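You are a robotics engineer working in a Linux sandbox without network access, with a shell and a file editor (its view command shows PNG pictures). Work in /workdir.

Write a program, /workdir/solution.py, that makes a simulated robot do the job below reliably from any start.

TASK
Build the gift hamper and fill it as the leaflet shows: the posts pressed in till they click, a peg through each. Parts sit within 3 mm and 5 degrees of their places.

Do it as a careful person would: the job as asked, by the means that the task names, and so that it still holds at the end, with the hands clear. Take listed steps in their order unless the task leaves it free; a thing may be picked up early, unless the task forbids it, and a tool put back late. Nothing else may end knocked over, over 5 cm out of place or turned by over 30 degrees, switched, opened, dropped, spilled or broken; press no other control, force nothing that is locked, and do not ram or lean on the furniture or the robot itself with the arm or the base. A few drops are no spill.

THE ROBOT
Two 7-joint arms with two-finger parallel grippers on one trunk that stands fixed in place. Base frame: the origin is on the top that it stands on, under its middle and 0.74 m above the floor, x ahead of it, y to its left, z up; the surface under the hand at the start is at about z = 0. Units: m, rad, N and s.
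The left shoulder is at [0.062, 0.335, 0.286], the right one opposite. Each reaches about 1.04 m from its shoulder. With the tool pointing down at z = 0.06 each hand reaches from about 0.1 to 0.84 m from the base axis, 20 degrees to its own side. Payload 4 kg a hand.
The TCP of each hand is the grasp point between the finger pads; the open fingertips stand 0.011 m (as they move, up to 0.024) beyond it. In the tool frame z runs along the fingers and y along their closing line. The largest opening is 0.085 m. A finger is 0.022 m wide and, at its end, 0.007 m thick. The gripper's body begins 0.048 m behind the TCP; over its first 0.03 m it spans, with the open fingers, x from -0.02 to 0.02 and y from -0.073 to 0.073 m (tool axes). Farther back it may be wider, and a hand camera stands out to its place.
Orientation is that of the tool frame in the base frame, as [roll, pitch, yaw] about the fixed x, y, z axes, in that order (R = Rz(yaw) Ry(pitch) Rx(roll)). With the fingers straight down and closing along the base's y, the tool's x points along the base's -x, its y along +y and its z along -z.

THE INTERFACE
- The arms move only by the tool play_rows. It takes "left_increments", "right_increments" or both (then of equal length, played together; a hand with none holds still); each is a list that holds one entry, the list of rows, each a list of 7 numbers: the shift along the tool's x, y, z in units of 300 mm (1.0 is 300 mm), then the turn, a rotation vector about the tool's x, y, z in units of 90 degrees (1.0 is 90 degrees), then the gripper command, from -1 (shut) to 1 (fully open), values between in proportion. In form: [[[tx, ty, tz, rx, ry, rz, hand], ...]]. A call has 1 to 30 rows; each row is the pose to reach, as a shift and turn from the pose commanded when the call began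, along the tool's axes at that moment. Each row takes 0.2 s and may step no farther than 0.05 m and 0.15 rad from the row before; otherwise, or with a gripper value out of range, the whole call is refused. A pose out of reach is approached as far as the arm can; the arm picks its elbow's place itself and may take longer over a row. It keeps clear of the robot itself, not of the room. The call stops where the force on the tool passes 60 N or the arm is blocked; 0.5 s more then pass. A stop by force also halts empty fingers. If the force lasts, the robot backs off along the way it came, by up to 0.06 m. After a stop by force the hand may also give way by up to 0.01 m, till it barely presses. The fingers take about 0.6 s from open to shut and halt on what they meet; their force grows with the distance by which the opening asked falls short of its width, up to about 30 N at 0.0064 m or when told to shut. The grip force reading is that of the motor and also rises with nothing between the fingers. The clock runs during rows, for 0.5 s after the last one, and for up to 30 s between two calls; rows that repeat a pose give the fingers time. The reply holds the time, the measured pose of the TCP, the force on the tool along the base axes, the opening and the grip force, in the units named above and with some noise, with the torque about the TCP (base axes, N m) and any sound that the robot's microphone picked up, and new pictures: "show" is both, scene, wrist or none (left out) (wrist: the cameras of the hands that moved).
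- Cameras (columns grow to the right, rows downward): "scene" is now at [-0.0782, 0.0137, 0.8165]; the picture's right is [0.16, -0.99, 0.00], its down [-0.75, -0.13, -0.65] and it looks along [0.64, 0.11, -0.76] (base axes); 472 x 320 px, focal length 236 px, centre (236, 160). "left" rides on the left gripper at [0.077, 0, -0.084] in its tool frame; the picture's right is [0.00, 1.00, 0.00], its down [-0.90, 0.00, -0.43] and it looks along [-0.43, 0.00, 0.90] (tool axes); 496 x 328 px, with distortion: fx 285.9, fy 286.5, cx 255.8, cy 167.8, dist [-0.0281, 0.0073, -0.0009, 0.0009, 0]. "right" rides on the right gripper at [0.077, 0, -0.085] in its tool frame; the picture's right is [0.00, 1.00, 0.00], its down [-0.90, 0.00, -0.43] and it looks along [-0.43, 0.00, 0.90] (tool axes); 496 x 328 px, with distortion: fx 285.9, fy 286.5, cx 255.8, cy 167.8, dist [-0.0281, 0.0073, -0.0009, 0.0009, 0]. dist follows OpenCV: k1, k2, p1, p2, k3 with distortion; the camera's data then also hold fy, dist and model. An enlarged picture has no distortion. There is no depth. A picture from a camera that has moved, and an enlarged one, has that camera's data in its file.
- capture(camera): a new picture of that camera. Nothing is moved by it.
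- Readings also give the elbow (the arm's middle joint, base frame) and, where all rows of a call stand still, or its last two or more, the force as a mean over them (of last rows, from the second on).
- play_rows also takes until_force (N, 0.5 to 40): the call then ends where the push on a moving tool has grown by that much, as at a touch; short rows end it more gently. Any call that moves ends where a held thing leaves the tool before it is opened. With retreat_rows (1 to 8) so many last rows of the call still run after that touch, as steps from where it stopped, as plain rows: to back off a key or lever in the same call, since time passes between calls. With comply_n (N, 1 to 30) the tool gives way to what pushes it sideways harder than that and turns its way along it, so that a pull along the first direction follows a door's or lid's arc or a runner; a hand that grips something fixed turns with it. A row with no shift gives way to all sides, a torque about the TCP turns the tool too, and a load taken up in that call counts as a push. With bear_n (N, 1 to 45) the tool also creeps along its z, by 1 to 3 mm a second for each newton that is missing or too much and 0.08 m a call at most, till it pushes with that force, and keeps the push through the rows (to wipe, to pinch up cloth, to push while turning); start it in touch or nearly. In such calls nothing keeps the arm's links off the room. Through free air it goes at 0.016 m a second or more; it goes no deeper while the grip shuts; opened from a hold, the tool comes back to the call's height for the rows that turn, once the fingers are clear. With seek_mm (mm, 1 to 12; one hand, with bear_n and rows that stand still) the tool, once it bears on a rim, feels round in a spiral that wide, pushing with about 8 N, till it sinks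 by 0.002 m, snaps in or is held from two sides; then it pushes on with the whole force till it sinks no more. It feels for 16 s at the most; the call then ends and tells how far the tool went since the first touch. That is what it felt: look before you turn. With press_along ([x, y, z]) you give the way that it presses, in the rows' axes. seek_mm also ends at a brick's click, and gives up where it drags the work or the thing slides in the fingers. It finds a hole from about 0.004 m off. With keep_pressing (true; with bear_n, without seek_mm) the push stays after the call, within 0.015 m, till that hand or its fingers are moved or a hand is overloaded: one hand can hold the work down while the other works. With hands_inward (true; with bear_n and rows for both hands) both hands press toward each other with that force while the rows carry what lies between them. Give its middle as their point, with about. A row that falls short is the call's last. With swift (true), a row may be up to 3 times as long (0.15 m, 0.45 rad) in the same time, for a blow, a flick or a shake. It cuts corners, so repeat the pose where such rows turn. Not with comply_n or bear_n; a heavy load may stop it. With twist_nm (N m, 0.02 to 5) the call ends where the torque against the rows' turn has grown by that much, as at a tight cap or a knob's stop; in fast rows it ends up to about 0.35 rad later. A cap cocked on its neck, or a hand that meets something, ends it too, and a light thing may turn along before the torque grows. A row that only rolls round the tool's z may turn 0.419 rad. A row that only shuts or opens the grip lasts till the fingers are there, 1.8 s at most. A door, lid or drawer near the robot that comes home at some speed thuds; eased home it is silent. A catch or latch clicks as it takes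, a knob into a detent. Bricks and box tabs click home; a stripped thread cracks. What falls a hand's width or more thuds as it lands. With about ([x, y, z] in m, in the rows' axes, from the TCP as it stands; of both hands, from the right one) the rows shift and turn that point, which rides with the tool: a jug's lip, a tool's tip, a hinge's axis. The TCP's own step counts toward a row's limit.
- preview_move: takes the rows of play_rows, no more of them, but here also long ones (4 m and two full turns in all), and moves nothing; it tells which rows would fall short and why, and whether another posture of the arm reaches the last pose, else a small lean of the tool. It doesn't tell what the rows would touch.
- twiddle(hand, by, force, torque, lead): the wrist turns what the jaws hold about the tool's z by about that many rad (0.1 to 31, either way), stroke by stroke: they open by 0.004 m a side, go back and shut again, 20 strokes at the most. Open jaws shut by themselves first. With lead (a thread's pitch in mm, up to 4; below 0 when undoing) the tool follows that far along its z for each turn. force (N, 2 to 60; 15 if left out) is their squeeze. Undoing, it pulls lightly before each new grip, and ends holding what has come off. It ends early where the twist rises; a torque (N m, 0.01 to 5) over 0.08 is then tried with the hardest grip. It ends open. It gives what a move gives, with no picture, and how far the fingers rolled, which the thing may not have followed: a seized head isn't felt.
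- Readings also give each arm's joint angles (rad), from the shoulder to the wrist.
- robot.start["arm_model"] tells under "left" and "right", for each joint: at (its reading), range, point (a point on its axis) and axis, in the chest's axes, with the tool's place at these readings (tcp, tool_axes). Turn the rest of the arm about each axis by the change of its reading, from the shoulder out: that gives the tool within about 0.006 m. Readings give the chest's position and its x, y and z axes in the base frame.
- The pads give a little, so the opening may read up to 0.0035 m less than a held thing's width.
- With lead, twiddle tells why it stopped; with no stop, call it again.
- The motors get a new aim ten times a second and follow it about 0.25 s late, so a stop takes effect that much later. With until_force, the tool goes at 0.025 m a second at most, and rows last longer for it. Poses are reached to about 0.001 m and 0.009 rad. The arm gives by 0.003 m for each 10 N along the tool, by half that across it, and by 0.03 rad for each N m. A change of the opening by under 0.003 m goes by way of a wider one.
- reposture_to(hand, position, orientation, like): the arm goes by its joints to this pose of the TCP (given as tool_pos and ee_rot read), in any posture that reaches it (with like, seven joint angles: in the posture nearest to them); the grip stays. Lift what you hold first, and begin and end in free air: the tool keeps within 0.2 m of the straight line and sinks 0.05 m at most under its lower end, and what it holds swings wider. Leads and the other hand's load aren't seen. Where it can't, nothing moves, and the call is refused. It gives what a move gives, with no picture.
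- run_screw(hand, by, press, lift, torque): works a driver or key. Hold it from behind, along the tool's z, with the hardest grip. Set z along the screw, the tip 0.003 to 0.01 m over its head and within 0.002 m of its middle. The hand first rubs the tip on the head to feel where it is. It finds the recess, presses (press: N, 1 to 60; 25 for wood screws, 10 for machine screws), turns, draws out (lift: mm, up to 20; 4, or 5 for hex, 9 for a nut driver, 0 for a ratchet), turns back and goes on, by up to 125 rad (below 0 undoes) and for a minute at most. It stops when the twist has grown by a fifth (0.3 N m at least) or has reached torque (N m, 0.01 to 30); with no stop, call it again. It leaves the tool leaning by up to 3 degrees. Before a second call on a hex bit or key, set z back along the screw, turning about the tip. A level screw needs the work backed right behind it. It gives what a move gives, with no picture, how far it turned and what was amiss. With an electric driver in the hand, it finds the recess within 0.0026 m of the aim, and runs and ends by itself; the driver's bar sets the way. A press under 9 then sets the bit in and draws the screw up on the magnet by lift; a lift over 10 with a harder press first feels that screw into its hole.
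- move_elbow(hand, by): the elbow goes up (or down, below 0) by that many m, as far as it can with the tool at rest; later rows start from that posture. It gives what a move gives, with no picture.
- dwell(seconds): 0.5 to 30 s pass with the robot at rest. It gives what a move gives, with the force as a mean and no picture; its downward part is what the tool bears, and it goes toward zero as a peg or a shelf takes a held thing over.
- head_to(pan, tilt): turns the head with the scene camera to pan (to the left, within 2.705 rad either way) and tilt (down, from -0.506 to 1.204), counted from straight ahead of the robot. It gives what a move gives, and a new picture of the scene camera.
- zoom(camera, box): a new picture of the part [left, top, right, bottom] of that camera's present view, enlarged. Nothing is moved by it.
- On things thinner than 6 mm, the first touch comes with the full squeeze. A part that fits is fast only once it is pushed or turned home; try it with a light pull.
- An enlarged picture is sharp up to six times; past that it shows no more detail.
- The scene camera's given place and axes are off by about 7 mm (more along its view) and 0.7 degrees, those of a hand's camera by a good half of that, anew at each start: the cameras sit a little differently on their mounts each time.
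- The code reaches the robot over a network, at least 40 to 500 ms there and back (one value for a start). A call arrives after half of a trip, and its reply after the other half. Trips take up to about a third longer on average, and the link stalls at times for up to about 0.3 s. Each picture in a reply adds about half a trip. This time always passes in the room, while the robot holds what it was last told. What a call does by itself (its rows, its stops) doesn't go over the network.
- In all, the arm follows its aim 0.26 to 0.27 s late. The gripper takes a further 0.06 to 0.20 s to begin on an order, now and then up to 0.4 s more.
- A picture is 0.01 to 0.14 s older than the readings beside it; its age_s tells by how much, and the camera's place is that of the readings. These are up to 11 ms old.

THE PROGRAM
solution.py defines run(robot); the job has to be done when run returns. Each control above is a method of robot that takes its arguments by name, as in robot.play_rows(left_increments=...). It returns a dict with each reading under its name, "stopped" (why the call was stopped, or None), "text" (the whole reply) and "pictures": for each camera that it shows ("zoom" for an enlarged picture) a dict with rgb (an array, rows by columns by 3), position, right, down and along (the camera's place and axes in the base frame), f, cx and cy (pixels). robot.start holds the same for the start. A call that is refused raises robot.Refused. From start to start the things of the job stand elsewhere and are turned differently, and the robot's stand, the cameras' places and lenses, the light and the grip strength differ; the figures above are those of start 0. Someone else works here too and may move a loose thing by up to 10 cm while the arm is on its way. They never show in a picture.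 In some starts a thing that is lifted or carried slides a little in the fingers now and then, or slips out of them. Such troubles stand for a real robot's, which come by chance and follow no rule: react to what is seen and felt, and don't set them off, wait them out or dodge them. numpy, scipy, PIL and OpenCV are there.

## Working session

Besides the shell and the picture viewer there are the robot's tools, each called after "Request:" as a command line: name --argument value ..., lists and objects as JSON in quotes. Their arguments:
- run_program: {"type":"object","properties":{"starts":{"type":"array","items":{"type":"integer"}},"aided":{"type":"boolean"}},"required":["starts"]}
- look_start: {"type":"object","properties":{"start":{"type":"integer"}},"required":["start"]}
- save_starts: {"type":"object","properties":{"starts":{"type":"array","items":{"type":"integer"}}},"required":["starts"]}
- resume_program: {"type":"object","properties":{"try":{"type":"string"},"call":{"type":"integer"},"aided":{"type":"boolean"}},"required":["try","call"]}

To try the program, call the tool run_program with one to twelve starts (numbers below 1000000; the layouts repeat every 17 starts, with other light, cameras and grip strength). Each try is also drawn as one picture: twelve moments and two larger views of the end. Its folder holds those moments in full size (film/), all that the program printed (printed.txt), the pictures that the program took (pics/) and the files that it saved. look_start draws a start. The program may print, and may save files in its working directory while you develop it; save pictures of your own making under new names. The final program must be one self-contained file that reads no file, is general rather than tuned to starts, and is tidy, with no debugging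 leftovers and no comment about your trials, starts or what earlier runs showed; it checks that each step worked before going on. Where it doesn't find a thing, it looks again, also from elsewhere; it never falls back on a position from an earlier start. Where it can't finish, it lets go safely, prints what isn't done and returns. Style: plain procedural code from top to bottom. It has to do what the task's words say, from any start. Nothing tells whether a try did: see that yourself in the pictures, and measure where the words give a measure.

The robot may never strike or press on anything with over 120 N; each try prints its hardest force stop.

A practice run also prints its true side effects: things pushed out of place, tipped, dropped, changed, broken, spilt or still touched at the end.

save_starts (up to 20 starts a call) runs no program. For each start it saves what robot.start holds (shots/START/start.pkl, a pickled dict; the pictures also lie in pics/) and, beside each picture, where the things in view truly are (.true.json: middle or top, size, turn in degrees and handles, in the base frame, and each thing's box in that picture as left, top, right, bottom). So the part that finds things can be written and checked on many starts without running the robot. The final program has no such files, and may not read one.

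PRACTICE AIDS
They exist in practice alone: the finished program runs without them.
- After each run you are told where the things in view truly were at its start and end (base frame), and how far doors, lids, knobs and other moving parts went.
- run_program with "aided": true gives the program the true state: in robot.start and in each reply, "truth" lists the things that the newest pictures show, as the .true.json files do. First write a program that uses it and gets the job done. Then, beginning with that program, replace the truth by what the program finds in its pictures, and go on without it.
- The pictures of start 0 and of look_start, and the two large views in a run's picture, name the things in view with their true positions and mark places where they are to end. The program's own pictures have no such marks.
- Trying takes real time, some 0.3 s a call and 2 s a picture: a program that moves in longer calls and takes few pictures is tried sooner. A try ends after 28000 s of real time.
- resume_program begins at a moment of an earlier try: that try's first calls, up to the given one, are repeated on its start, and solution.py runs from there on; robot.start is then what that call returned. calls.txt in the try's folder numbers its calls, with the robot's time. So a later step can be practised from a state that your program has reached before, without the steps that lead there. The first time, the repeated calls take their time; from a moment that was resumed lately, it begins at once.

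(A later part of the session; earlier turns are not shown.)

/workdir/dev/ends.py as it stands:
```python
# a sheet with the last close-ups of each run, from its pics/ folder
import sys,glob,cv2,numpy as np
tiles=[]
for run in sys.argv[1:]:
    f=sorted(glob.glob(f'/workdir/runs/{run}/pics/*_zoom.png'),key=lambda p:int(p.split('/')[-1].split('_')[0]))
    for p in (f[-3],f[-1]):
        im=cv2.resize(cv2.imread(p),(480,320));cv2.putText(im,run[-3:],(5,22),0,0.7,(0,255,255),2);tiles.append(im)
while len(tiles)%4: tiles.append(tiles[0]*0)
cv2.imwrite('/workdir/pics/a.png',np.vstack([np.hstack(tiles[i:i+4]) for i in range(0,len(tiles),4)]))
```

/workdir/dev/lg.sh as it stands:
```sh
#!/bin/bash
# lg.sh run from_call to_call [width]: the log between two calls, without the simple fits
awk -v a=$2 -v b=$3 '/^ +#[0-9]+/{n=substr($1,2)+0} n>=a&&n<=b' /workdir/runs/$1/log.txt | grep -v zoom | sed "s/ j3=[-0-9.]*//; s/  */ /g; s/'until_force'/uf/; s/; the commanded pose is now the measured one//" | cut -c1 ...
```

```bash
cd /workdir; export OMP_NUM_THREADS=1 OPENBLAS_NUM_THREADS=1; awk '/^STEP 9 /{p=1} p' runs/024_start306/log.txt | grep -v "lined up\|hamper v\|missing\|zoom" | cut -c1-170 | head -60; python3 dev/ends.py 024_start306
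```

```text
STEP 9 plain divider call 466 cpu 90
 > choose plain divider cpu 90
 ! SETBACK in choose no way was found to bring the plain divider to its place
 > recover cpu 97
 > survey cpu 97
   #467 t=805 l n=16  [499.6 598.3 342.2] F [0.0, -0.3, 0.1] T [0.03, 0.0, 0.03] o=84.7/0 j3=0.36
   #468 t=809 r n=17  [578.6  -1.8 338.9] F [-0.9, 0.2, 0.2] T [0.01, -0.01, -0.01] o=85.2/0 j3=0.00
   #470 t=812 r n=10  [ 579.9 -280.6  338.5] F [-0.3, -0.1, -0.5] T [-0.03, 0.0, 0.01] o=85.2/0 j3=0.01
   #472 t=814 r n=7  [ 499.9 -451.9  341.3] F [-0.1, 0.1, -0.5] T [0.04, 0.0, 0.01] o=85.2/0 j3=0.11
   #473 t=815 l n=5  [579.1 521.7 339.4] F [-0.1, 0.4, 0.3] T [0.05, -0.01, 0.02] o=84.7/0 j3=0.30
   #475 t=818 l n=9  [581.  258.  339.8] F [-0.2, -0.7, 0.9] T [0.0, -0.01, 0.02] o=84.7/0 j3=0.27
 > hunt plain divider cpu 98
 LOCATE[2] plain divider v[469, 471, 474, 476] merit=0.494 middle [614.2 117.3   1.3] z-row [ 0.01 -1.   -0.02]
 > look_round cpu 105
   #477 t=828 l n=9  [580.5 130.4 157.7] F [0.5, 0.1, -0.5] T [0.01, 0.02, -0.01] o=84.7/0 j3=0.06
   #479 t=832 l n=14  [587.5  93.2 156. ] F [-0.3, 0.1, 0.3] T [-0.06, 0.01, -0.01] o=84.7/0 j3=-0.25
   #481 t=835 l n=13  [603.5 123.9 157.2] F [0.3, 0.4, 0.5] T [0.02, 0.0, -0.01] o=84.7/0 j3=0.09
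   #482 t=838 l n=12  [614.5 152.2 155.8] F [0.2, -0.8, 0.0] T [-0.01, -0.02, -0.01] o=84.7/0 j3=0.38
   #484 t=842 l n=13  [631.7 110.  159.4] F [0.3, 0.1, -0.5] T [0.03, 0.03, -0.01] o=84.8/0 j3=0.06
  fit[303] plain divider v[478, 480, 483, 485] su=0.98 col=0.95 d=[-0.06  0.73  0.26] [ 5.1 -0.6 -0.5] at [602.4 113.9   2.7]
STEP 9 plain divider call 485 cpu 106
 > choose plain divider cpu 106
 ! SETBACK in choose no way was found to bring the plain divider to its place
 > recover cpu 114
 > survey cpu 114
   #486 t=853 l n=10  [620.  411.6 263.6] F [0.1, -0.2, -1.0] T [0.0, -0.02, -0.03] o=84.8/0 j3=0.12
   #487 t=855 l n=9  [498.7 599.9 341.3] F [0.0, -0.2, 0.0] T [-0.01, -0.04, -0.01] o=84.8/0 j3=0.19
   #488 t=857 r n=6  [ 598.5 -378.1  250.9] F [0.1, -0.7, -0.7] T [0.01, 0.01, 0.01] o=85.2/0 j3=0.07
   #490 t=859 r n=9  [ 600.2 -142.   249.3] F [-0.3, 0.8, 1.0] T [0.02, 0.01, 0.01] o=85.2/0 j3=0.08
   #492 t=863 r n=13  [ 498.6 -451.1  339.4] F [-0.8, -1.2, 0.1] T [-0.02, -0.02, 0.0] o=85.2/0 j3=0.15
   #493 t=864 l n=5  [601.1 600.9 249.6] F [0.5, -0.4, -1.0] T [0.0, -0.05, 0.01] o=84.8/0 j3=0.16
   #495 t=866 l n=8  [597.6 379.1 250.6] F [0.4, -0.9, 0.4] T [0.01, 0.01, -0.01] o=85.3/0 j3=0.19
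   #497 t=869 l n=9  [603.9 120.5 251. ] F [0.4, -0.1, -1.1] T [0.01, 0.0, -0.02] o=84.8/0 j3=0.19
 > hunt plain divider cpu 115
 LOCATE[3] plain divider v[489, 491, 494, 496, 498] merit=0.365 middle [614.3 117.7   3.5] z-row [ 0.01  1.   -0.05]
 > look_round cpu 126
   #499 t=884 l n=6  [578.5 130.6 159.8] F [-0.5, 0.0, 0.6] T [-0.05, 0.0, 0.03] o=85.1/0 j3=0.00
   #501 t=887 l n=14  [587.5  93.  156.2] F [-0.5, -0.3, 0.6] T [0.0, 0.04, 0.01] o=84.7/0 j3=-0.33
   #503 t=890 l n=13  [604.1 123.  159. ] F [-0.3, 0.1, -0.3] T [0.03, 0.03, 0.05] o=85.0/0 j3=0.02
   #504 t=894 l n=12  [614.7 153.1 159. ] F [0.0, 0.6, 0.0] T [0.04, 0.03, 0.0] o=84.8/0 j3=0.31
   #506 t=897 l n=13  [631.5 109.5 160.8] F [0.1, 0.0, -0.6] T [-0.03, 0.02, -0.01] o=85.2/0 j3=-0.00
  fit[307] plain divider v[500, 502, 505, 507] su=0.98 col=0.95 d=[-0.2   0.28  0.05] [ 4.9 -0.4 -1.1] at [602.5 113.7   2.3]
STEP 9 plain divider call 507 cpu 127
 > choose plain divider cpu 127
 ! SETBACK in choose no way was found to bring the plain divider to its place
 > recover cpu 136
 > survey cpu 136
   #508 t=908 l n=10  [619.7 413.1 267.6] F [-0.5, 0.5, -1.2] T [-0.03, 0.03, -0.01] o=84.7/0 j3=0.02
   #509 t=911 l n=9  [499.4 599.3 339.3] F [-0.2, 0.2, -0.3] T [-0.02, 0.0, 0.0] o=84.7/0 j3=0.09
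   #510 t=915 r n=17  [580.    0.7 340.4] F [-0.1, -0.4, 0.1] T [0.01, 0.01, 0.05] o=85.2/0 j3=0.05
   #512 t=917 r n=10  [ 580.5 -282.1  340.1] F [1.2, -0.3, -0.3] T [-0.01, 0.0, -0.01] o=85.2/0 j3=0.06
   #514 t=920 r n=7  [ 496.9 -452.8  339.7] F [1.1, 0.6, 0.1] T [-0.02, -0.02, -0.04] o=85.2/0 j3=0.15
   #515 t=921 l n=5  [581.7 519.9 341.4] F [-0.1, -0.6, 0.6] T [-0.02, 0.01, 0.01] o=85.0/0 j3=0.04
   #517 t=924 l n=9  [580.2 262.2 338.8] F [0.4, 0.6, 0.2] T [0.0, 0.01, -0.01] o=85.0/0 j3=-0.02
 > hunt plain divider cpu 137
 LOCATE[4] plain divider v[511, 513, 516, 518] merit=0.491 middle [614.6 116.9   1.5] z-row [ 0.01 -1.    0.01]
 > look_round cpu 146
   #519 t=937 l n=9  [581.8 125.7 155.2] F [0.5, 0.5, -0.9] T [-0.02, 0.0, 0.02] o=84.8/0 j3=-0.10
   #521 t=940 l n=14  [586.8  92.2 157. ] F [1.0, -0.5, 0.2] T [-0.02, 0.01, -0.03] o=85.4/0 j3=-0.49
   #522 t=941 l move_elbow {'by': 0.1} [587.2  92.  157. ] F [-0.8, 0.5, -1.0] T [-0.01, 0.02, 0.01] o=85.4/0 j3=-0.38 left hand out of reach, approached as far as the ar
```

View /workdir/pics/a.png

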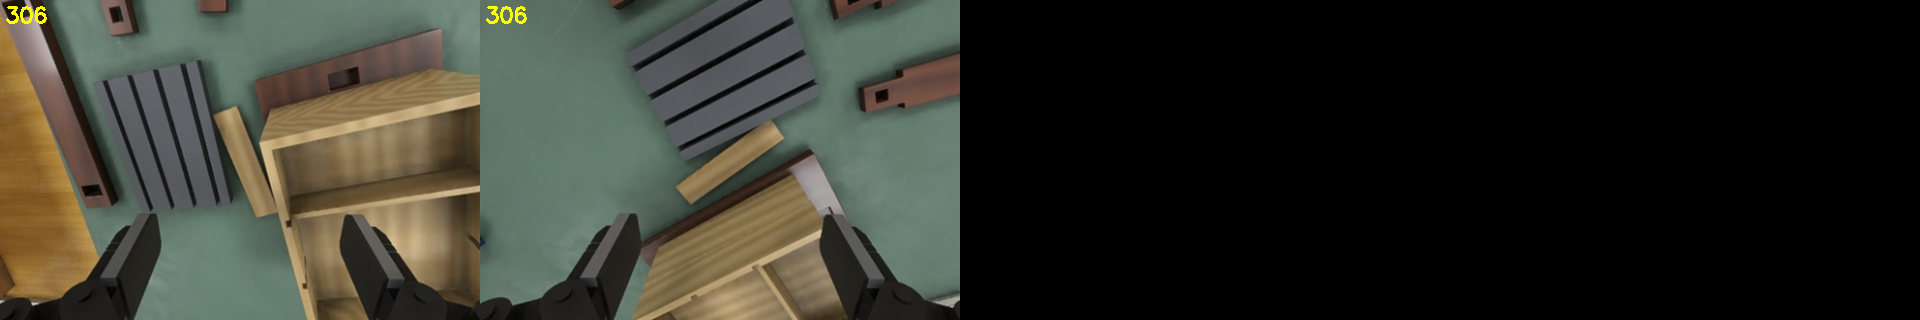

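```bash
cd /workdir; for r in 307 309; do echo == $r; grep "STEP\|SETBACK\| hamper v" runs/024_start$r/log.txt | awk '/hamper v/{n=split($0,a,"at ");gsub(/[][]/,"",a[n]);split(a[n],b," ");if((b[2]-y)^2>16){print;y=b[2]};next}{print}' | cut -c1-150; done
```

```text
== 307
STEP 0 deep tray call 32 cpu 34
  fit[0] hamper v[36] su=0.96 col=1.00 d=[-0.69 -0.27 -0.08] [ 0.2  0.  -0.9] at [516.4 106.1  -0.1]
 ! SETBACK in take the deep tray slipped out of the fingers
STEP 0 deep tray call 69 cpu 54
STEP 1 long divider call 110 cpu 58
STEP 2 short divider call 156 cpu 62
STEP 3 pale jar call 201 cpu 65
 ! SETBACK in aim_at_seat the pale jar slipped out of the fingers
 ! SETBACK in seat_part the pale jar slipped out of the fingers
STEP 3 pale jar call 237 cpu 87
STEP 4 dark jar call 275 cpu 91
STEP 5 dark jar call 307 cpu 95
STEP 6 pale jar call 341 cpu 98
STEP 7 shallow tray call 372 cpu 101
STEP 8 plain divider call 411 cpu 106
STEP 9 plain divider call 448 cpu 111
STEP 10 red bar call 499 cpu 116
STEP 11 green bar call 533 cpu 121
 ! SETBACK in take the green bar slipped out of the fingers
STEP 11 green bar call 566 cpu 142
STEP 12 blue bar call 604 cpu 146
STEP 12 blue bar call 700 cpu 167
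 ! SETBACK in take the fingers did not close on the blue bar
 ! SETBACK in choose the fingers did not close on the blue bar
  fit[412] hamper v[725] su=0.94 col=1.00 d=[ 0.43  0.61 -0.25] [ 0.9 -1.3 -0.6] at [517.9  86.   -0.2]
STEP 12 blue bar call 732 cpu 240
STEP 13 lid call 753 cpu 244
STEP 14 post call 788 cpu 250
STEP 15 post call 830 cpu 259
STEP 16 rail call 892 cpu 289
STEP 17 peg call 952 cpu 307
STEP 18 peg call 986 cpu 315
== 309
STEP 0 deep tray call 31 cpu 29
  fit[0] hamper v[36] su=0.95 col=1.00 d=[ 0.22 -0.11 -0.03] [ 0.3  0.3 -1.1] at [537.5 115.5  -0. ]
STEP 1 long divider call 68 cpu 33
STEP 2 short divider call 112 cpu 36
STEP 3 pale jar call 171 cpu 40
STEP 4 dark jar call 205 cpu 43
STEP 5 dark jar call 237 cpu 48
STEP 6 pale jar call 271 cpu 51
STEP 7 shallow tray call 302 cpu 55
STEP 8 plain divider call 343 cpu 59
STEP 9 plain divider call 391 cpu 64
STEP 10 red bar call 443 cpu 68
STEP 11 green bar call 476 cpu 73
STEP 12 blue bar call 508 cpu 77
STEP 12 blue bar call 605 cpu 99
 ! SETBACK in take the fingers did not close on the blue bar
 ! SETBACK in choose the fingers did not close on the blue bar
  fit[394] hamper v[631] su=0.82 col=1.00 d=[-5.92 -0.21  0.12] [ 0.3 -0.7  2. ] at [539.5 102.4   0.1]
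STEP 12 blue bar call 638 cpu 142
STEP 12 blue bar call 707 cpu 161
 ! SETBACK in take the fingers did not close on the blue bar
 ! SETBACK in choose the fingers did not close on the blue bar
  fit[451] hamper v[732] su=0.85 col=1.00 d=[-0.21  0.14  0.05] [ 0.2 -0.3  2.5] at [542.3  84.7   0.1]
STEP 12 blue bar call 739 cpu 231
STEP 13 lid call 746 cpu 233
STEP 14 post call 804 cpu 241
STEP 15 post call 843 cpu 248
STEP 16 rail call 880 cpu 255
STEP 17 peg call 916 cpu 262
 ! SETBACK in aim_at_seat the peg slipped out of the fingers
 ! SETBACK in seat_part the peg slipped out of the fingers
STEP 17 peg call 955 cpu 282
STEP 18 peg call 990 cpu 289
 ! SETBACK in set_down the peg slipped out of the fingers
 ! SETBACK in choose the peg slipped out of the fingers
STEP 18 peg call 1024 cpu 313
```

```bash
cd /workdir; dev/lg.sh 024_start307 622 753 150 | grep -v "lined up\|hamper v\|missing\|LOAD" | awk '/fit\[/{if(++n>2)next} !/fit\[/{n=0} {print}' | cut -c1-150 | sed 's/ T \[[^]]*\]//' | head -190
```

```text
 #622 t=1220 l n=3 [517.1 157.4 152.4] F [-0.4, 0.3, -0.2] o=42.9/26
 fit[356] blue bar v[623] su=0.95 col=0.77 d=[ 0.06 0. -0.12] [ 0. -1. 0.4] at [516.8 157.1 109.4]
 fit[357] blue bar v[623] su=0.95 col=0.77 d=[ 0.11 0.01 -0.19] [ 0.1 -2.1 0.5] at [516.8 157.1 109.3]
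 #624 t=1222 l n=2 [516.1 157.1 150.9] F [0.6, -0.2, -1.2] o=42.9/27
 #625 t=1224 l n=2 [515.9 157.2 149.3] F [-1.1, 0.2, -1.5] o=42.9/27
 > enter blue bar cpu 148
 #626 t=1225 l n=5 {uf: 3} [516.9 157.3 145.3] F [-0.1, 0.2, -1.4] o=42.9/27
 > push_home blue bar cpu 148
 #627 t=1227 l n=6 {uf: 6} [516.4 158.1 134.4] F [-0.3, -0.8, -0.5] o=42.9/26
 > let_go cpu 148
 #628 t=1229 l n=1 [517. 158.3 134.9] F [0.6, 0.4, 0.2] o=47.2/0
 #629 t=1230 l n=5 [516.8 158. 195.3] F [0.1, 0.2, 0.6] o=47.2/0
 > look_round cpu 148
 #630 t=1233 l n=7 [480.1 169.8 215.8] F [0.0, -0.1, 0.9] o=47.2/0
 #631 t=1234 l n=1 [480.1 169.8 215.6] F [-0.9, -1.1, 0.2] o=85.3/0
 #633 t=1238 l n=14 [493. 142.1 220.2] F [0.0, 0.3, -0.2] o=85.3/0
 #635 t=1242 l n=13 [503.7 163.7 218.1] F [-1.1, 0.7, 0.1] o=85.3/0
 #636 t=1245 l n=12 [511.7 182.5 220.6] F [0.1, 0.3, -0.8] o=85.3/0
 fit[365] blue bar v[632, 634, 637] su=0.95 col=0.81 d=[-2.52 -1.18 -0.45] [ 0.3 -0.2 -2.8] at [518.2 158.7 73.3]
 fit[366] blue bar v[632, 634, 637] su=0.95 col=0.81 d=[-2.54 -0.98 -2.67] [10.7 -0.8 -2.8] at [518.3 158.5 73.1]
 SEATED blue bar miss=2.8 [-2.52 -1.18 -0.45] [ 0.3 -0.2 -2.8]
 > centre_bar blue bar blue bar cpu 150
 > press_on cpu 150
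 #638 t=1249 l n=1 [511.7 182.4 220.6] F [0.7, 0.3, -1.1] o=0.2/21
 #639 t=1251 l n=10 [517.9 158.7 151.8] F [0.1, 0.6, -0.1] o=0.2/22
 #640 t=1253 l n=3 [518.7 159. 129.7] F [-0.1, 0.3, 0.4] o=0.2/22
 #641 t=1256 l n=10 {uf: 3} [518.7 159.2 121.6] F [0.2, -0.4, -1.5] o=0.2/22 stopped in row 10 (left hand): UF
 #642 t=1258 l n=6 {uf: 8} [517.1 158.1 121.8] F [2.4, 0.0, 2.9] o=0.2/17
 #643 t=1259 l n=4 [516.4 157.6 151.1] F [0.5, 0.6, -0.4] o=0.2/22
 > look_round cpu 150
 #644 t=1261 l n=7 [480.9 170.5 217.2] F [-0.5, 0.3, -0.7] o=0.2/22
 #645 t=1263 l n=1 [481. 170.5 217.3] F [0.6, -0.6, 0.1] o=85.2/0
 #647 t=1267 l n=14 [492.6 140.7 219.3] F [-0.2, 0.2, -0.4] o=85.2/0
 #649 t=1270 l n=13 [503. 164.4 219.9] F [-0.2, 0.2, 0.5] o=85.2/0
 #650 t=1274 l n=12 [512.5 182.4 218.5] F [0.7, 0.6, -1.3] o=85.2/0
 fit[376] blue bar v[646, 648, 651] su=0.98 col=0.82 d=[-2.63 -0.82 -0.47] [ 0.4 -0.1 -3.8] at [518.2 158.3 73.3]
 fit[377] blue bar v[646, 648, 651] su=0.98 col=0.82 d=[-2.65 -0.49 -2.77] [16.9 -0.4 -3.8] at [518.2 157.9 73. ]
 SEATED blue bar miss=2.8 [-2.63 -0.82 -0.47] [ 0.4 -0.1 -3.8]
 > centre_bar blue bar blue bar cpu 152
 > press_on cpu 152
 #652 t=1278 l n=1 [512.5 182.4 218.4] F [0.5, -0.2, 0.3] o=0.0/22
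 #653 t=1280 l n=10 [518.5 158.8 153.1] F [0.0, 0.4, 0.4] o=0.0/22
 #654 t=1282 l n=3 [517.4 158. 129.1] F [-0.3, 0.5, 0.2] o=0.0/21
 #655 t=1283 l n=2 [518.5 157.6 129.8] F [0.6, 0.3, 0.0] o=0.0/22
 #656 t=1286 l n=10 {uf: 3} [518. 158.3 121.9] F [-0.2, -0.2, 1.3] o=0.0/22 stopped in row 10 (left hand): UF
 #657 t=1288 l n=6 {uf: 8} [516.2 157.4 121.8] F [1.6, -0.2, 2.9] o=0.0/22
 #658 t=1289 l n=3 [514.9 156.8 150.7] F [-0.1, -1.4, -1.0] o=0.0/22
 > look_round cpu 152
 #659 t=1292 l n=7 [481. 170.6 217. ] F [-0.1, -0.9, -0.5] o=0.0/22
 #660 t=1293 l n=1 [480.9 170.5 216.6] F [-0.3, 0.2, 0.2] o=85.1/0
 #662 t=1297 l n=14 [493.6 141.1 219.2] F [0.9, -0.1, 0.3] o=85.1/0
 #664 t=1301 l n=13 [502.7 163.5 220.1] F [1.4, -0.4, -0.1] o=85.1/0
 #665 t=1304 l n=12 [512.8 183.3 219.3] F [-0.1, -0.1, -0.7] o=85.1/0
 fit[387] blue bar v[661, 663, 666] su=0.97 col=0.81 d=[-2.5 -0.73 -0.49] [ 0.4 -0.1 -4. ] at [517.9 158.1 73.5]
 fit[388] blue bar v[661, 663, 666] su=0.97 col=0.81 d=[-2.54 -0.37 -2.81] [18.5 0.3 -3.8] at [517.9 157.7 73.1]
 SEATED blue bar miss=2.6 [-2.5 -0.73 -0.49] [ 0.4 -0.1 -4. ]
 > centre_bar blue bar blue bar cpu 154
 > press_on cpu 154
 #667 t=1308 l n=1 [512.7 183.3 219.3] F [-0.2, -1.0, -0.2] o=0.2/22
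 #668 t=1311 l n=10 [516.9 158.9 152.1] F [-0.6, -0.6, 0.2] o=0.2/22
 #669 t=1312 l n=3 [516.3 158.5 128.5] F [-0.4, -0.2, 0.2] o=0.2/22
 #670 t=1313 l n=2 [518.2 157.2 130.6] F [-0.5, 0.8, -0.4] o=0.2/22
 #671 t=1316 l n=10 {uf: 3} [519.1 157.1 121.9] F [-0.2, -0.6, 0.8] o=0.2/22 stopped in row 10 (left hand): UF
 #672 t=1318 l n=6 {uf: 8} [516.7 156.7 121.8] F [-0.6, -0.6, 1.0] o=0.2/22
 #673 t=1320 l n=3 [517.2 156.8 150.3] F [-0.5, -0.7, -0.7] o=0.2/22
 > look_round cpu 154
 #674 t=1322 l n=7 [479.6 169.8 217.6] F [0.4, 0.3, 0.6] o=0.2/22
 #675 t=1323 l n=1 [479.6 169.8 217.6] F [0.1, -0.6, -0.2] o=85.1/0
 #677 t=1327 l n=14 [492.8 140.6 220.5] F [-0.2, 0.8, -0.4] o=85.1/0
 #679 t=1331 l n=13 [503.1 164.1 219.9] F [-0.6, 0.0, 0.2] o=85.1/0
 #680 t=1334 l n=12 [511.7 182. 218.6] F [0.5, -0.4, 0.2] o=85.1/0
 fit[398] blue bar v[676, 678, 681] su=0.97 col=0.81 d=[-2.45 -0.72 -0.5 ] [ 0.4 -0.1 -4.1] at [518.1 158.2 73.2]
 fit[399] blue bar v[676, 678, 681] su=0.97 col=0.81 d=[-2.47 -0.37 -2.84] [17.5 -0.5 -4.2] at [518.1 157.9 72.9]
 SEATED blue bar miss=2.6 [-2.45 -0.72 -0.5 ] [ 0.4 -0.1 -4.1]
 > recover cpu 156
 > survey cpu 156
 #682 t=1340 l n=15 [499.7 600.9 338.6] F [-0.3, 0.1, -0.8] o=85.1/0
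 #683 t=1344 r n=17 [582.1 0.5 338.6] F [0.2, 0.4, 0.7] o=85.2/0
 #685 t=1347 r n=10 [ 580. -282.3 340.1] F [-0.5, -0.5, 0.3] o=85.2/0
 #687 t=1350 r n=7 [ 499.9 -450.1 342.2] F [-0.8, -0.6, 0.2] o=85.2/0
 #688 t=1352 l n=5 [579.9 518.4 339. ] F [-0.1, 0.6, -0.7] o=85.1/0
 #690 t=1354 l n=9 [578.6 260. 341.2] F [0.5, 0.1, 0.0] o=85.1/0
 > hunt blue bar cpu 158
 LOCATE[6] blue bar v[684, 686, 689, 691] merit=0.066 middle [498.3 154.8 127.7] z-row [-0.91 0.17 -0.38]
 > look_round cpu 166
 #692 t=1366 l n=6 [461.7 168.4 289.4] F [0.1, 1.3, 0.6] o=85.1/0
 #694 t=1370 l n=14 [470.1 129.1 288.9] F [-0.1, 1.0, -0.1] o=85.1/0
 #696 t=1374 l n=13 [487.4 163. 288.6] F [0.7, -0.4, -0.6] o=85.1/0
 #697 t=1377 l n=12 [499. 191.2 288.6] F [-0.1, -0.3, 0.6] o=85.1/0
 #699 t=1381 l n=13 [516.7 146.5 292. ] F [0.4, -0.7, 0.9] o=85.1/0
 fit[409] blue bar v[693, 695, 698, 700] su=0.90 col=0.81 d=[ 0.11 0.21 -0.49] [ 5.6 -5.7 -1. ] at [517.9 158. 72.7]
STEP 12 blue bar call 700 cpu 167
 > choose blue bar cpu 167
 > take blue bar left cost=4.8 open=57 grasp=[-15. 0. 37.51] [3141.6 0. 0. ] cpu 188
 #701 t=1404 l n=1 [516.6 146.6 291.9] F [0.4, -0.5, -0.2] o=57.2/0
 #702 t=1406 l n=6 [502.3 172.3 174.9] F [0.7, 0.3, -0.3] o=57.2/0
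 fit[410] blue bar v[703] su=0.63 col=0.74 d=[0.93 0.1 0.94] [ 1.4 5.8 -4.6] at [518.9 158.1 73.7]
 #704 t=1408 l n=4 [503.9 165.1 132.5] F [-0.1, 0.7, -0.3] o=57.2/0
 fit[411] blue bar v[705] su=0.79 col=0.74 d=[-0.28 -0.3 -0.57] [ 7.8 -2.5 1.7] at [518.6 157.8 73.1]
 #706 t=1410 l n=2 [503.8 164.3 133.6] F [-0.2, -0.5, 0.1] o=57.2/0
 #707 t=1412 l n=7 {uf: 5} [501.9 160.7 115.6] F [-0.1, 0.0, -0.1] o=57.2/0
 #708 t=1413 l n=1 [504.6 165.1 121. ] F [-0.6, 7.1, 9.5] o=6.8/27
 #709 t=1415 l n=1 [504.5 165.1 121.1] F [0.2, -0.1, -0.9] o=56.5/0
 #710 t=1417 l n=5 [503.2 167.2 167.3] F [0.0, 0.3, 0.3] o=56.5/0
 ! SETBACK in take the fingers did not close on the blue bar
 ! SETBACK in choose the fingers did not close on the blue bar
 > recover cpu 188
 > survey cpu 188
 #711 t=1421 l n=16 [499.4 599. 342.5] F [0.4, 1.0, -0.1] o=56.5/0
 #712 t=1423 r n=6 [ 599.1 -379.8 249.4] F [0.5, -0.6, 0.1] o=85.2/0
 #714 t=1426 r n=9 [ 600.8 -143.6 249.7] F [0.3, 1.1, 0.2] o=85.2/0
 #716 t=1430 r n=12 [ 498.5 -446.9 342.8] F [0.6, 0.0, 0.5] o=85.2/0
 #717 t=1431 l n=5 [599.8 601.9 249.6] F [0.1, 1.0, 0.1] o=56.5/0
 #718 t=1433 l n=1 [599.7 602. 250.1] F [0.2, 0.6, -0.3] o=85.2/0
 #720 t=1435 l n=8 [601.3 379.7 250.2] F [0.5, -0.6, -0.3] o=85.2/0
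 #722 t=1438 l n=9 [596. 118.8 252.8] F [0.6, -0.3, 1.1] o=85.2/0
 > hunt blue bar cpu 218
 LOCATE[7] blue bar v[713, 715, 719, 721, 723] merit=0.084 middle [566.5 129.4 161.1] z-row [0.96 0.29 0. ]
 > look_round cpu 229
 #724 t=1470 l n=5 [531. 142.4 322.3] F [0.2, 0.1, 0.2] o=85.2/0
 #726 t=1474 l n=14 [539.3 103.4 321.1] F [-0.1, 0.5, -0.3] o=85.2/0
 #728 t=1478 l n=13 [554.9 137.5 322.4] F [0.2, -0.2, 0.6] o=85.2/0
 #729 t=1481 l n=12 [567.7 167.8 321.4] F [-0.1, -0.3, 0.0] o=85.2/0
 #731 t=1485 l n=13 [585.7 120.5 325.7] F [-0.6, -1.1, 0.1] o=85.2/0
 fit[416] blue bar v[725, 727, 730, 732] su=0.48 col=0.40 d=[ 0.34 -0.3 -2.02] [-28.9 14. 6.8] at [518.9 157.6 71.1]
 LOCATE[8] blue bar v[725, 727, 730, 732] merit=0.245 middle [519.4 138.3 87.8] z-row [0.07 0.03 1. ]
 fit[417] blue bar v[725, 727, 730, 732] su=0.94 col=0.73 d=[ 0.49 0.42 -1.3 ] [ 7.1 35.9 -4.3] at [520.8 139.1 74.6]
STEP 12 blue bar call 732 cpu 240
 > look_round cpu 240
 #733 t=1497 l n=7 [480.6 149.4 215.2] F [-0.4, 0.7, -0.3] o=85.2/0
 #735 t=1501 l n=14 [495.3 121.3 221.2] F [0.4, -0.4, 0.0] o=85.2/0
 #737 t=1505 l n=13 [505.5 143.7 220.2] F [-0.1, -0.8, -0.1] o=85.2/0
 #738 t=1508 l n=12 [514.1 161.8 219.6] F [-1.1, 0.3, -0.6] o=85.2/0
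 fit[422] blue bar v[734, 736, 739] su=0.97 col=0.82 d=[-2.45 -1.89 -0.28] [-0.1 -0.3 0.8] at [520. 138.2 73.5]
 fit[423] blue bar v[734, 736, 739] su=0.97 col=0.81 d=[-2.45 -1.83 -2.47] [ 3.1 -2.8 0.7] at [520. 138.1 73.3]
 SEATED blue bar miss=3.1 [-2.45 -1.89 -0.28] [-0.1 -0.3 0.8]
 > centre_bar blue bar blue bar cpu 242
 > press_on cpu 242
 #740 t=1512 l n=1 [514. 161.9 219.4] F [-0.9, 0.5, 0.5] o=0.0/22
 #741 t=1514 l n=9 [519.5 137.8 151.1] F [0.2, -0.7, 0.1] o=0.0/22
 #742 t=1516 l n=3 [520.4 138.6 129.1] F [-0.2, 0.9, -0.7] o=0.0/22
 #743 t=1518 l n=10 {uf: 3} [520.8 138.2 121.8] F [0.3, 0.2, 3.2] o=0.0/22
 #744 t=1520 l n=7 {uf: 8} [518.8 137. 122. ] F [1.2, 2.1, 3.2] o=0.0/17
 #745 t=1522 l n=3 [517.5 135.8 149.8] F [0.2, -0.1, 0.6] o=0.0/22
 > look_round cpu 242
 #746 t=1524 l n=7 [482.8 151.1 217.1] F [-0.9, 0.4, -0.8] o=0.0/22
 #747 t=1526 l n=1 [483.2 150.6 216.2] F [-0.9, 0.7, 0.0] o=85.1/0
 #749 t=1530 l n=14 [495.5 120.4 220.5] F [-0.2, 0.1, 0.0] o=85.1/0
 #751 t=1533 l n=13 [504.8 143.5 220. ] F [-0.3, -0.3, -0.6] o=85.1/0
 #752 t=1536 l n=12 [515.6 162. 218.6] F [0.6, 0.0, -0.2] o=85.1/0
 fit[433] blue bar v[748, 750, 753] su=0.97 col=0.82 d=[-0.49 -0.64 -0.53] [ 0.4 -0.1 -0.3] at [517.8 136.6 73.3]
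 fit[434] blue bar v[748, 750, 753] su=0.98 col=0.82 d=[-0.41 -0.31 -3.03] [15.6 -2.5 -0.2] at [517.7 136.3 72.8]
 SEATED blue bar miss=0.8 [-0.49 -0.64 -0.53] [ 0.4 -0.1 -0.3]
 fit[440] plinth v[748, 750, 753] su=0.92 col=0.88 d=[ 0.92 -0.35 -0. ] [ 0. -0. 0.3] at [518.6 86.5 -0.3]
 fit[441] deep tray v[748, 750, 753] su=0.52 col=0.00 d=[-0.06 -0.2 -0. ] [-0. 0. -1.1] at [518. 85.2 10.7]
 PLAY [-1.3 0.66 0. ] [0. 0. 4.2] [-1.13 0.14 0. ] [ 0. 0. -1.9]
STEP 13 lid call 753 cpu 244
 > choose lid cpu 244
 > overview cpu 245
```

```bash
cd /workdir; grep -n "def finger_boxes" -A14 src/*.py; grep -n "^BENCH\|^RESTS\|def lies_flat\|def underside\|def settle" -A6 src/*.py | cut -c1-170; for r in 311 308 303; do echo == $r; grep -B14 -m1 "SETBACK.*\(jar does not lie\|peg does not lie\|jar is not where\)" runs/024_start$r/log.txt | cut -c1-170; done; grep "SEATED pale jar" runs/024_start311/log.txt
```

```text
src/40_vision.py:68:def finger_boxes(opening):
src/40_vision.py-69-    """The fingers and their links, in the tool's frame."""
src/40_vision.py-70-    tip, gap = tip_length(opening) / MM, opening / 2 / MM
src/40_vision.py-71-    boxes = []
src/40_vision.py-72-    for side in (-1, 1):
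src/40_vision.py-73-        for width, inner, outer, near, far in ((22, 0, 7.2, 0, 38), (22, 7, 14, 6.5, 38), (30, -3, 30, 38, 58),
src/40_vision.py-74-                                               (40, -8, 42, 58, 80)):
src/40_vision.py-75-            boxes.append(block(width, outer - inner, tip - far, tip - near, 0, side * (gap + (inner + outer) / 2)))
src/40_vision.py-76-    return np.array(boxes) * MM
src/40_vision.py-77-
src/40_vision.py-78-
src/40_vision.py-79-def hidden(points, source, place, boxes):
src/40_vision.py-80-    """Which points lie behind these boxes, which stand at this pose, as seen from the source."""
src/40_vision.py-81-    back = inverse(place)
src/40_vision.py-82-    start = apply(back, points)
src/50_finding.py:10:BENCH = np.array([[0.33, -0.47], [0.88, 0.76]])  # the corners of the region that is searched
src/50_finding.py-11-CELL = 2 * MM
src/50_finding.py-12-
src/50_finding.py-13-
src/50_finding.py-14-def tints(image):
src/50_finding.py-15-    logs = np.log(cv2.GaussianBlur(image, (0, 0), 0.7) + 6)
src/50_finding.py-16-    return np.dstack([logs[..., 0] - logs[..., 1], logs[..., 2] - logs[..., 1], logs.mean(2)])
--
src/57_locate.py:5:RESTS = [pose(turn=np.pi / 2 * np.array(turn)) for turn in  # each side of a part can be down
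src/57_locate.py-6-         ((0, 0, 0), (2, 0, 0), (1, 0, 0), (-1, 0, 0), (0, 1, 0), (0, -1, 0))]
src/57_locate.py-7-
src/57_locate.py-8-
src/57_locate.py-9-def render(view, bodies):
src/57_locate.py-10-    """For each pixel the depth of the table or of the nearest body, and the body's number (-1 for the table)."""
src/57_locate.py-11-    rows, columns = np.indices(view["image"].shape[:2])
--
src/57_locate.py:152:def underside(kind, place):
src/57_locate.py-153-    return min(lowest(place, SHAPES[kind]["boxes"]), apply(place, SHAPES[kind]["points"])[:, 2].min())
src/57_locate.py-154-
src/57_locate.py-155-
src/57_locate.py:156:def lies_flat(kind, place):
src/57_locate.py-157-    return np.abs(place[2, :3]).max() > 0.99999 and underside(kind, place) < 0.006
src/57_locate.py-158-
src/57_locate.py-159-
src/57_locate.py-160-def label_shown(place, views):
src/57_locate.py-161-    """How clearly the views show a bar's label on the top that it has in this pose."""
src/57_locate.py-162-    points = apply(place, np.mgrid[-10:11:4, -10:11:4, 24:25].reshape(3, -1).T * MM)
--
src/57_locate.py:167:def settle(kind, place, views):
src/57_locate.py-168-    """Settles what a part's edges leave open: a jar's spin, a bar's upper side, and whether it lies quite flat."""
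src/57_locate.py-169-    if "jar" in kind:
src/57_locate.py-170-        place = place @ flat(0, 0, 0, np.arctan2(place[2, 1], place[2, 0]))
src/57_locate.py-171-    if "bar" in kind:
src/57_locate.py-172-        place = max(place, place @ turned_over(kind), key=lambda place: label_shown(place, views))
src/57_locate.py-173-    side = np.abs(place[2, :3]).argmax()
== 311
STEP 6 pale jar call 322 cpu 86
 > choose pale jar cpu 86
 > overview cpu 88
   #323 t=682 l n=4  [572.7 151.2 202.2] F [0.3, -0.7, -0.4] T [0.04, 0.0, 0.0] o=85.1/0 j3=0.13
   #324 zoom left [130, 89, 491, 328]
  fit[192] hamper v[324] su=0.88 col=1.00 d=[-0.08  0.36 -0.32] [-0.8  0.2 -0.8] at [514.9 121.9  -0.3]
 > take pale jar left cost=2.2 open=54 grasp=[-0.    2.68 55.54] [ 2159.5 -2159.5   129.7] cpu 88
   #325 t=683 l n=1  [572.5 150.9 201.7] F [0.1, -0.6, 0.9] T [0.02, 0.01, -0.01] o=54.5/0 j3=0.13
   #326 t=687 l n=11  [794.1 343.2 115.9] F [-0.7, 0.2, 1.3] T [0.04, 0.02, 0.03] o=54.5/0 j3=0.14
   #327 zoom left [142, 99, 369, 249]
  fit[193] pale jar v[327] su=0.62 col=0.99 d=[ 0.25 -0.56 -0.  ] [ 0.  0. -0.] at [797.3 344.7  -0. ]
   #328 t=689 l n=4  [792.9 345.   75.2] F [0.6, -0.4, 0.5] T [-0.04, -0.02, -0.01] o=54.5/0 j3=0.13
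   #329 zoom left [128, 111, 387, 283]
  fit[194] pale jar v[329] su=0.01 col=0.01 d=[ 0. -0. -0.] [ 0. -0.  0.] at [797.3 344.7  -0. ]
 ! SETBACK in take the pale jar is not where it was
== 308
  fit[136] dark jar v[249] su=0.83 col=0.96 d=[-0.77 -0.01 -0.  ] [ 0. -0. -0.] at [447.   71.4  -0. ]
   #250 t=524 l n=4  [446.9  71.6  73.5] F [0.8, -0.1, 0.6] T [0.0, 0.0, -0.01] o=54.3/0 j3=0.19
   #251 zoom left [123, 101, 391, 278]
  fit[137] dark jar v[251] su=0.84 col=0.92 d=[-0.14 -0.26 -0.  ] [-0. -0. -0.] at [447.3  71.4  -0. ]
   #252 t=526 l n=2  [445.9  71.6  74.5] F [0.1, -0.5, -0.2] T [-0.01, 0.0, 0.03] o=54.3/0 j3=0.18
   #253 t=527 l n=2  [446.9  70.9  74.8] F [-0.4, 0.0, -0.7] T [-0.01, 0.02, 0.01] o=54.3/0 j3=0.19
  lined up [-0.51  0.31  0.29] [ 0.6  2.  -5.3]
   #254 t=530 l n=7 {'until_force': 5} [447.   72.   55.5] F [-0.6, 0.0, 0.4] T [0.01, 0.03, -0.03] o=54.3/0 j3=0.18
   #255 t=531 l n=1  [447.4  71.8  54.5] F [0.3, -0.5, -0.2] T [0.0, -0.01, 0.01] o=39.5/30 j3=0.18
   #256 t=534 l n=7  [446.5  71.6 115.9] F [0.4, -0.3, 0.0] T [-0.01, -0.01, -0.01] o=34.8/3 j3=0.20
   #257 zoom left [0, 0, 496, 328]
  fit[138] dark jar v[257] su=0.11 col=0.03 d=[-0.03 -0.06 -0.01] [-0.3 -0.1  0. ] at [446.5  70.7  61.4]
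  fit[139] dark jar v[257] su=0.11 col=0.03 d=[-0.02 -0.07 -0.63] [3.5 0.1 0. ] at [446.5  70.7  60.7]
  fit[140] dark jar v[257] su=0.15 col=0.01 d=[ 0.02  1.67 13.96] [32.3 -0.2 -0. ] at [444.9  70.1  75.3]
 ! SETBACK in take the dark jar does not lie in the fingers as it should
== 303
 > aim_at_seat peg cpu 153
   #934 t=1658 r n=13  [ 706.4 -206.9  240.4] F [0.0, 0.2, 0.1] T [-0.02, -0.01, 0.03] o=9.0/38 j3=0.13
   #935 t=1662 r n=13  [554.   39.5 241.7] F [0.0, -0.6, -0.3] T [-0.02, 0.05, 0.0] o=8.7/38 j3=-0.11
   #936 t=1665 r n=12  [370.6 142.5 230.3] F [-0.1, 0.4, 0.6] T [0.0, 0.04, -0.02] o=8.7/38 j3=-0.35
   #937 zoom right [0, 0, 496, 328]
  fit[553] peg v[937] su=0.62 col=0.39 d=[-0.62 -0.12  0.21] [-0.   0.1 -0.1] at [390.6 141.4 204.5]
  fit[554] peg v[937] su=0.62 col=0.38 d=[-0.61 -0.12  0.76] [-0.2  1.7 -0.2] at [390.6 141.4 205.1]
  fit[555] peg v[937] su=0.62 col=0.39 d=[-0.27 -0.12  1.59] [-0.2 10.2 -0.2] at [390.3 141.4 205.9]
 LOAD moved 0.4mm 0mrad [ 0.34 -0.03 -0.12] [-0. -0. -0.]
   #938 t=1666 r n=4  [370.5 144.5 199.9] F [0.1, 1.0, 0.2] T [-0.01, 0.0, 0.02] o=8.7/38 j3=-0.34
   #939 zoom right [0, 0, 496, 328]
  fit[556] peg v[939] su=0.55 col=0.39 d=[-0.59 -0.13  0.2 ] [-0.   0.1 -0.1] at [390.7 143.5 174.2]
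  fit[557] peg v[939] su=0.57 col=0.39 d=[-0.61 -0.13  0.78] [-0.3  1.  -0.2] at [390.7 143.5 174.8]
  fit[558] peg v[939] su=0.57 col=0.39 d=[-0.21 -0.12  1.53] [-0.2  3.9 -0.2] at [390.3 143.5 175.5]
 ! SETBACK in aim_at_seat the peg does not lie in the fingers as it should
 SEATED pale jar miss=2.3 [ 1.73  1.53 -0.16] [-0.2 -0.1 -0. ]
 SEATED pale jar miss=1.6 [ 1.27 -0.99 -0.14] [ 0.1  0.1 -0. ]
 SEATED pale jar miss=0.1 [ 0.05  0.14 -0.18] [ 0.1 -0.3  0. ]
```

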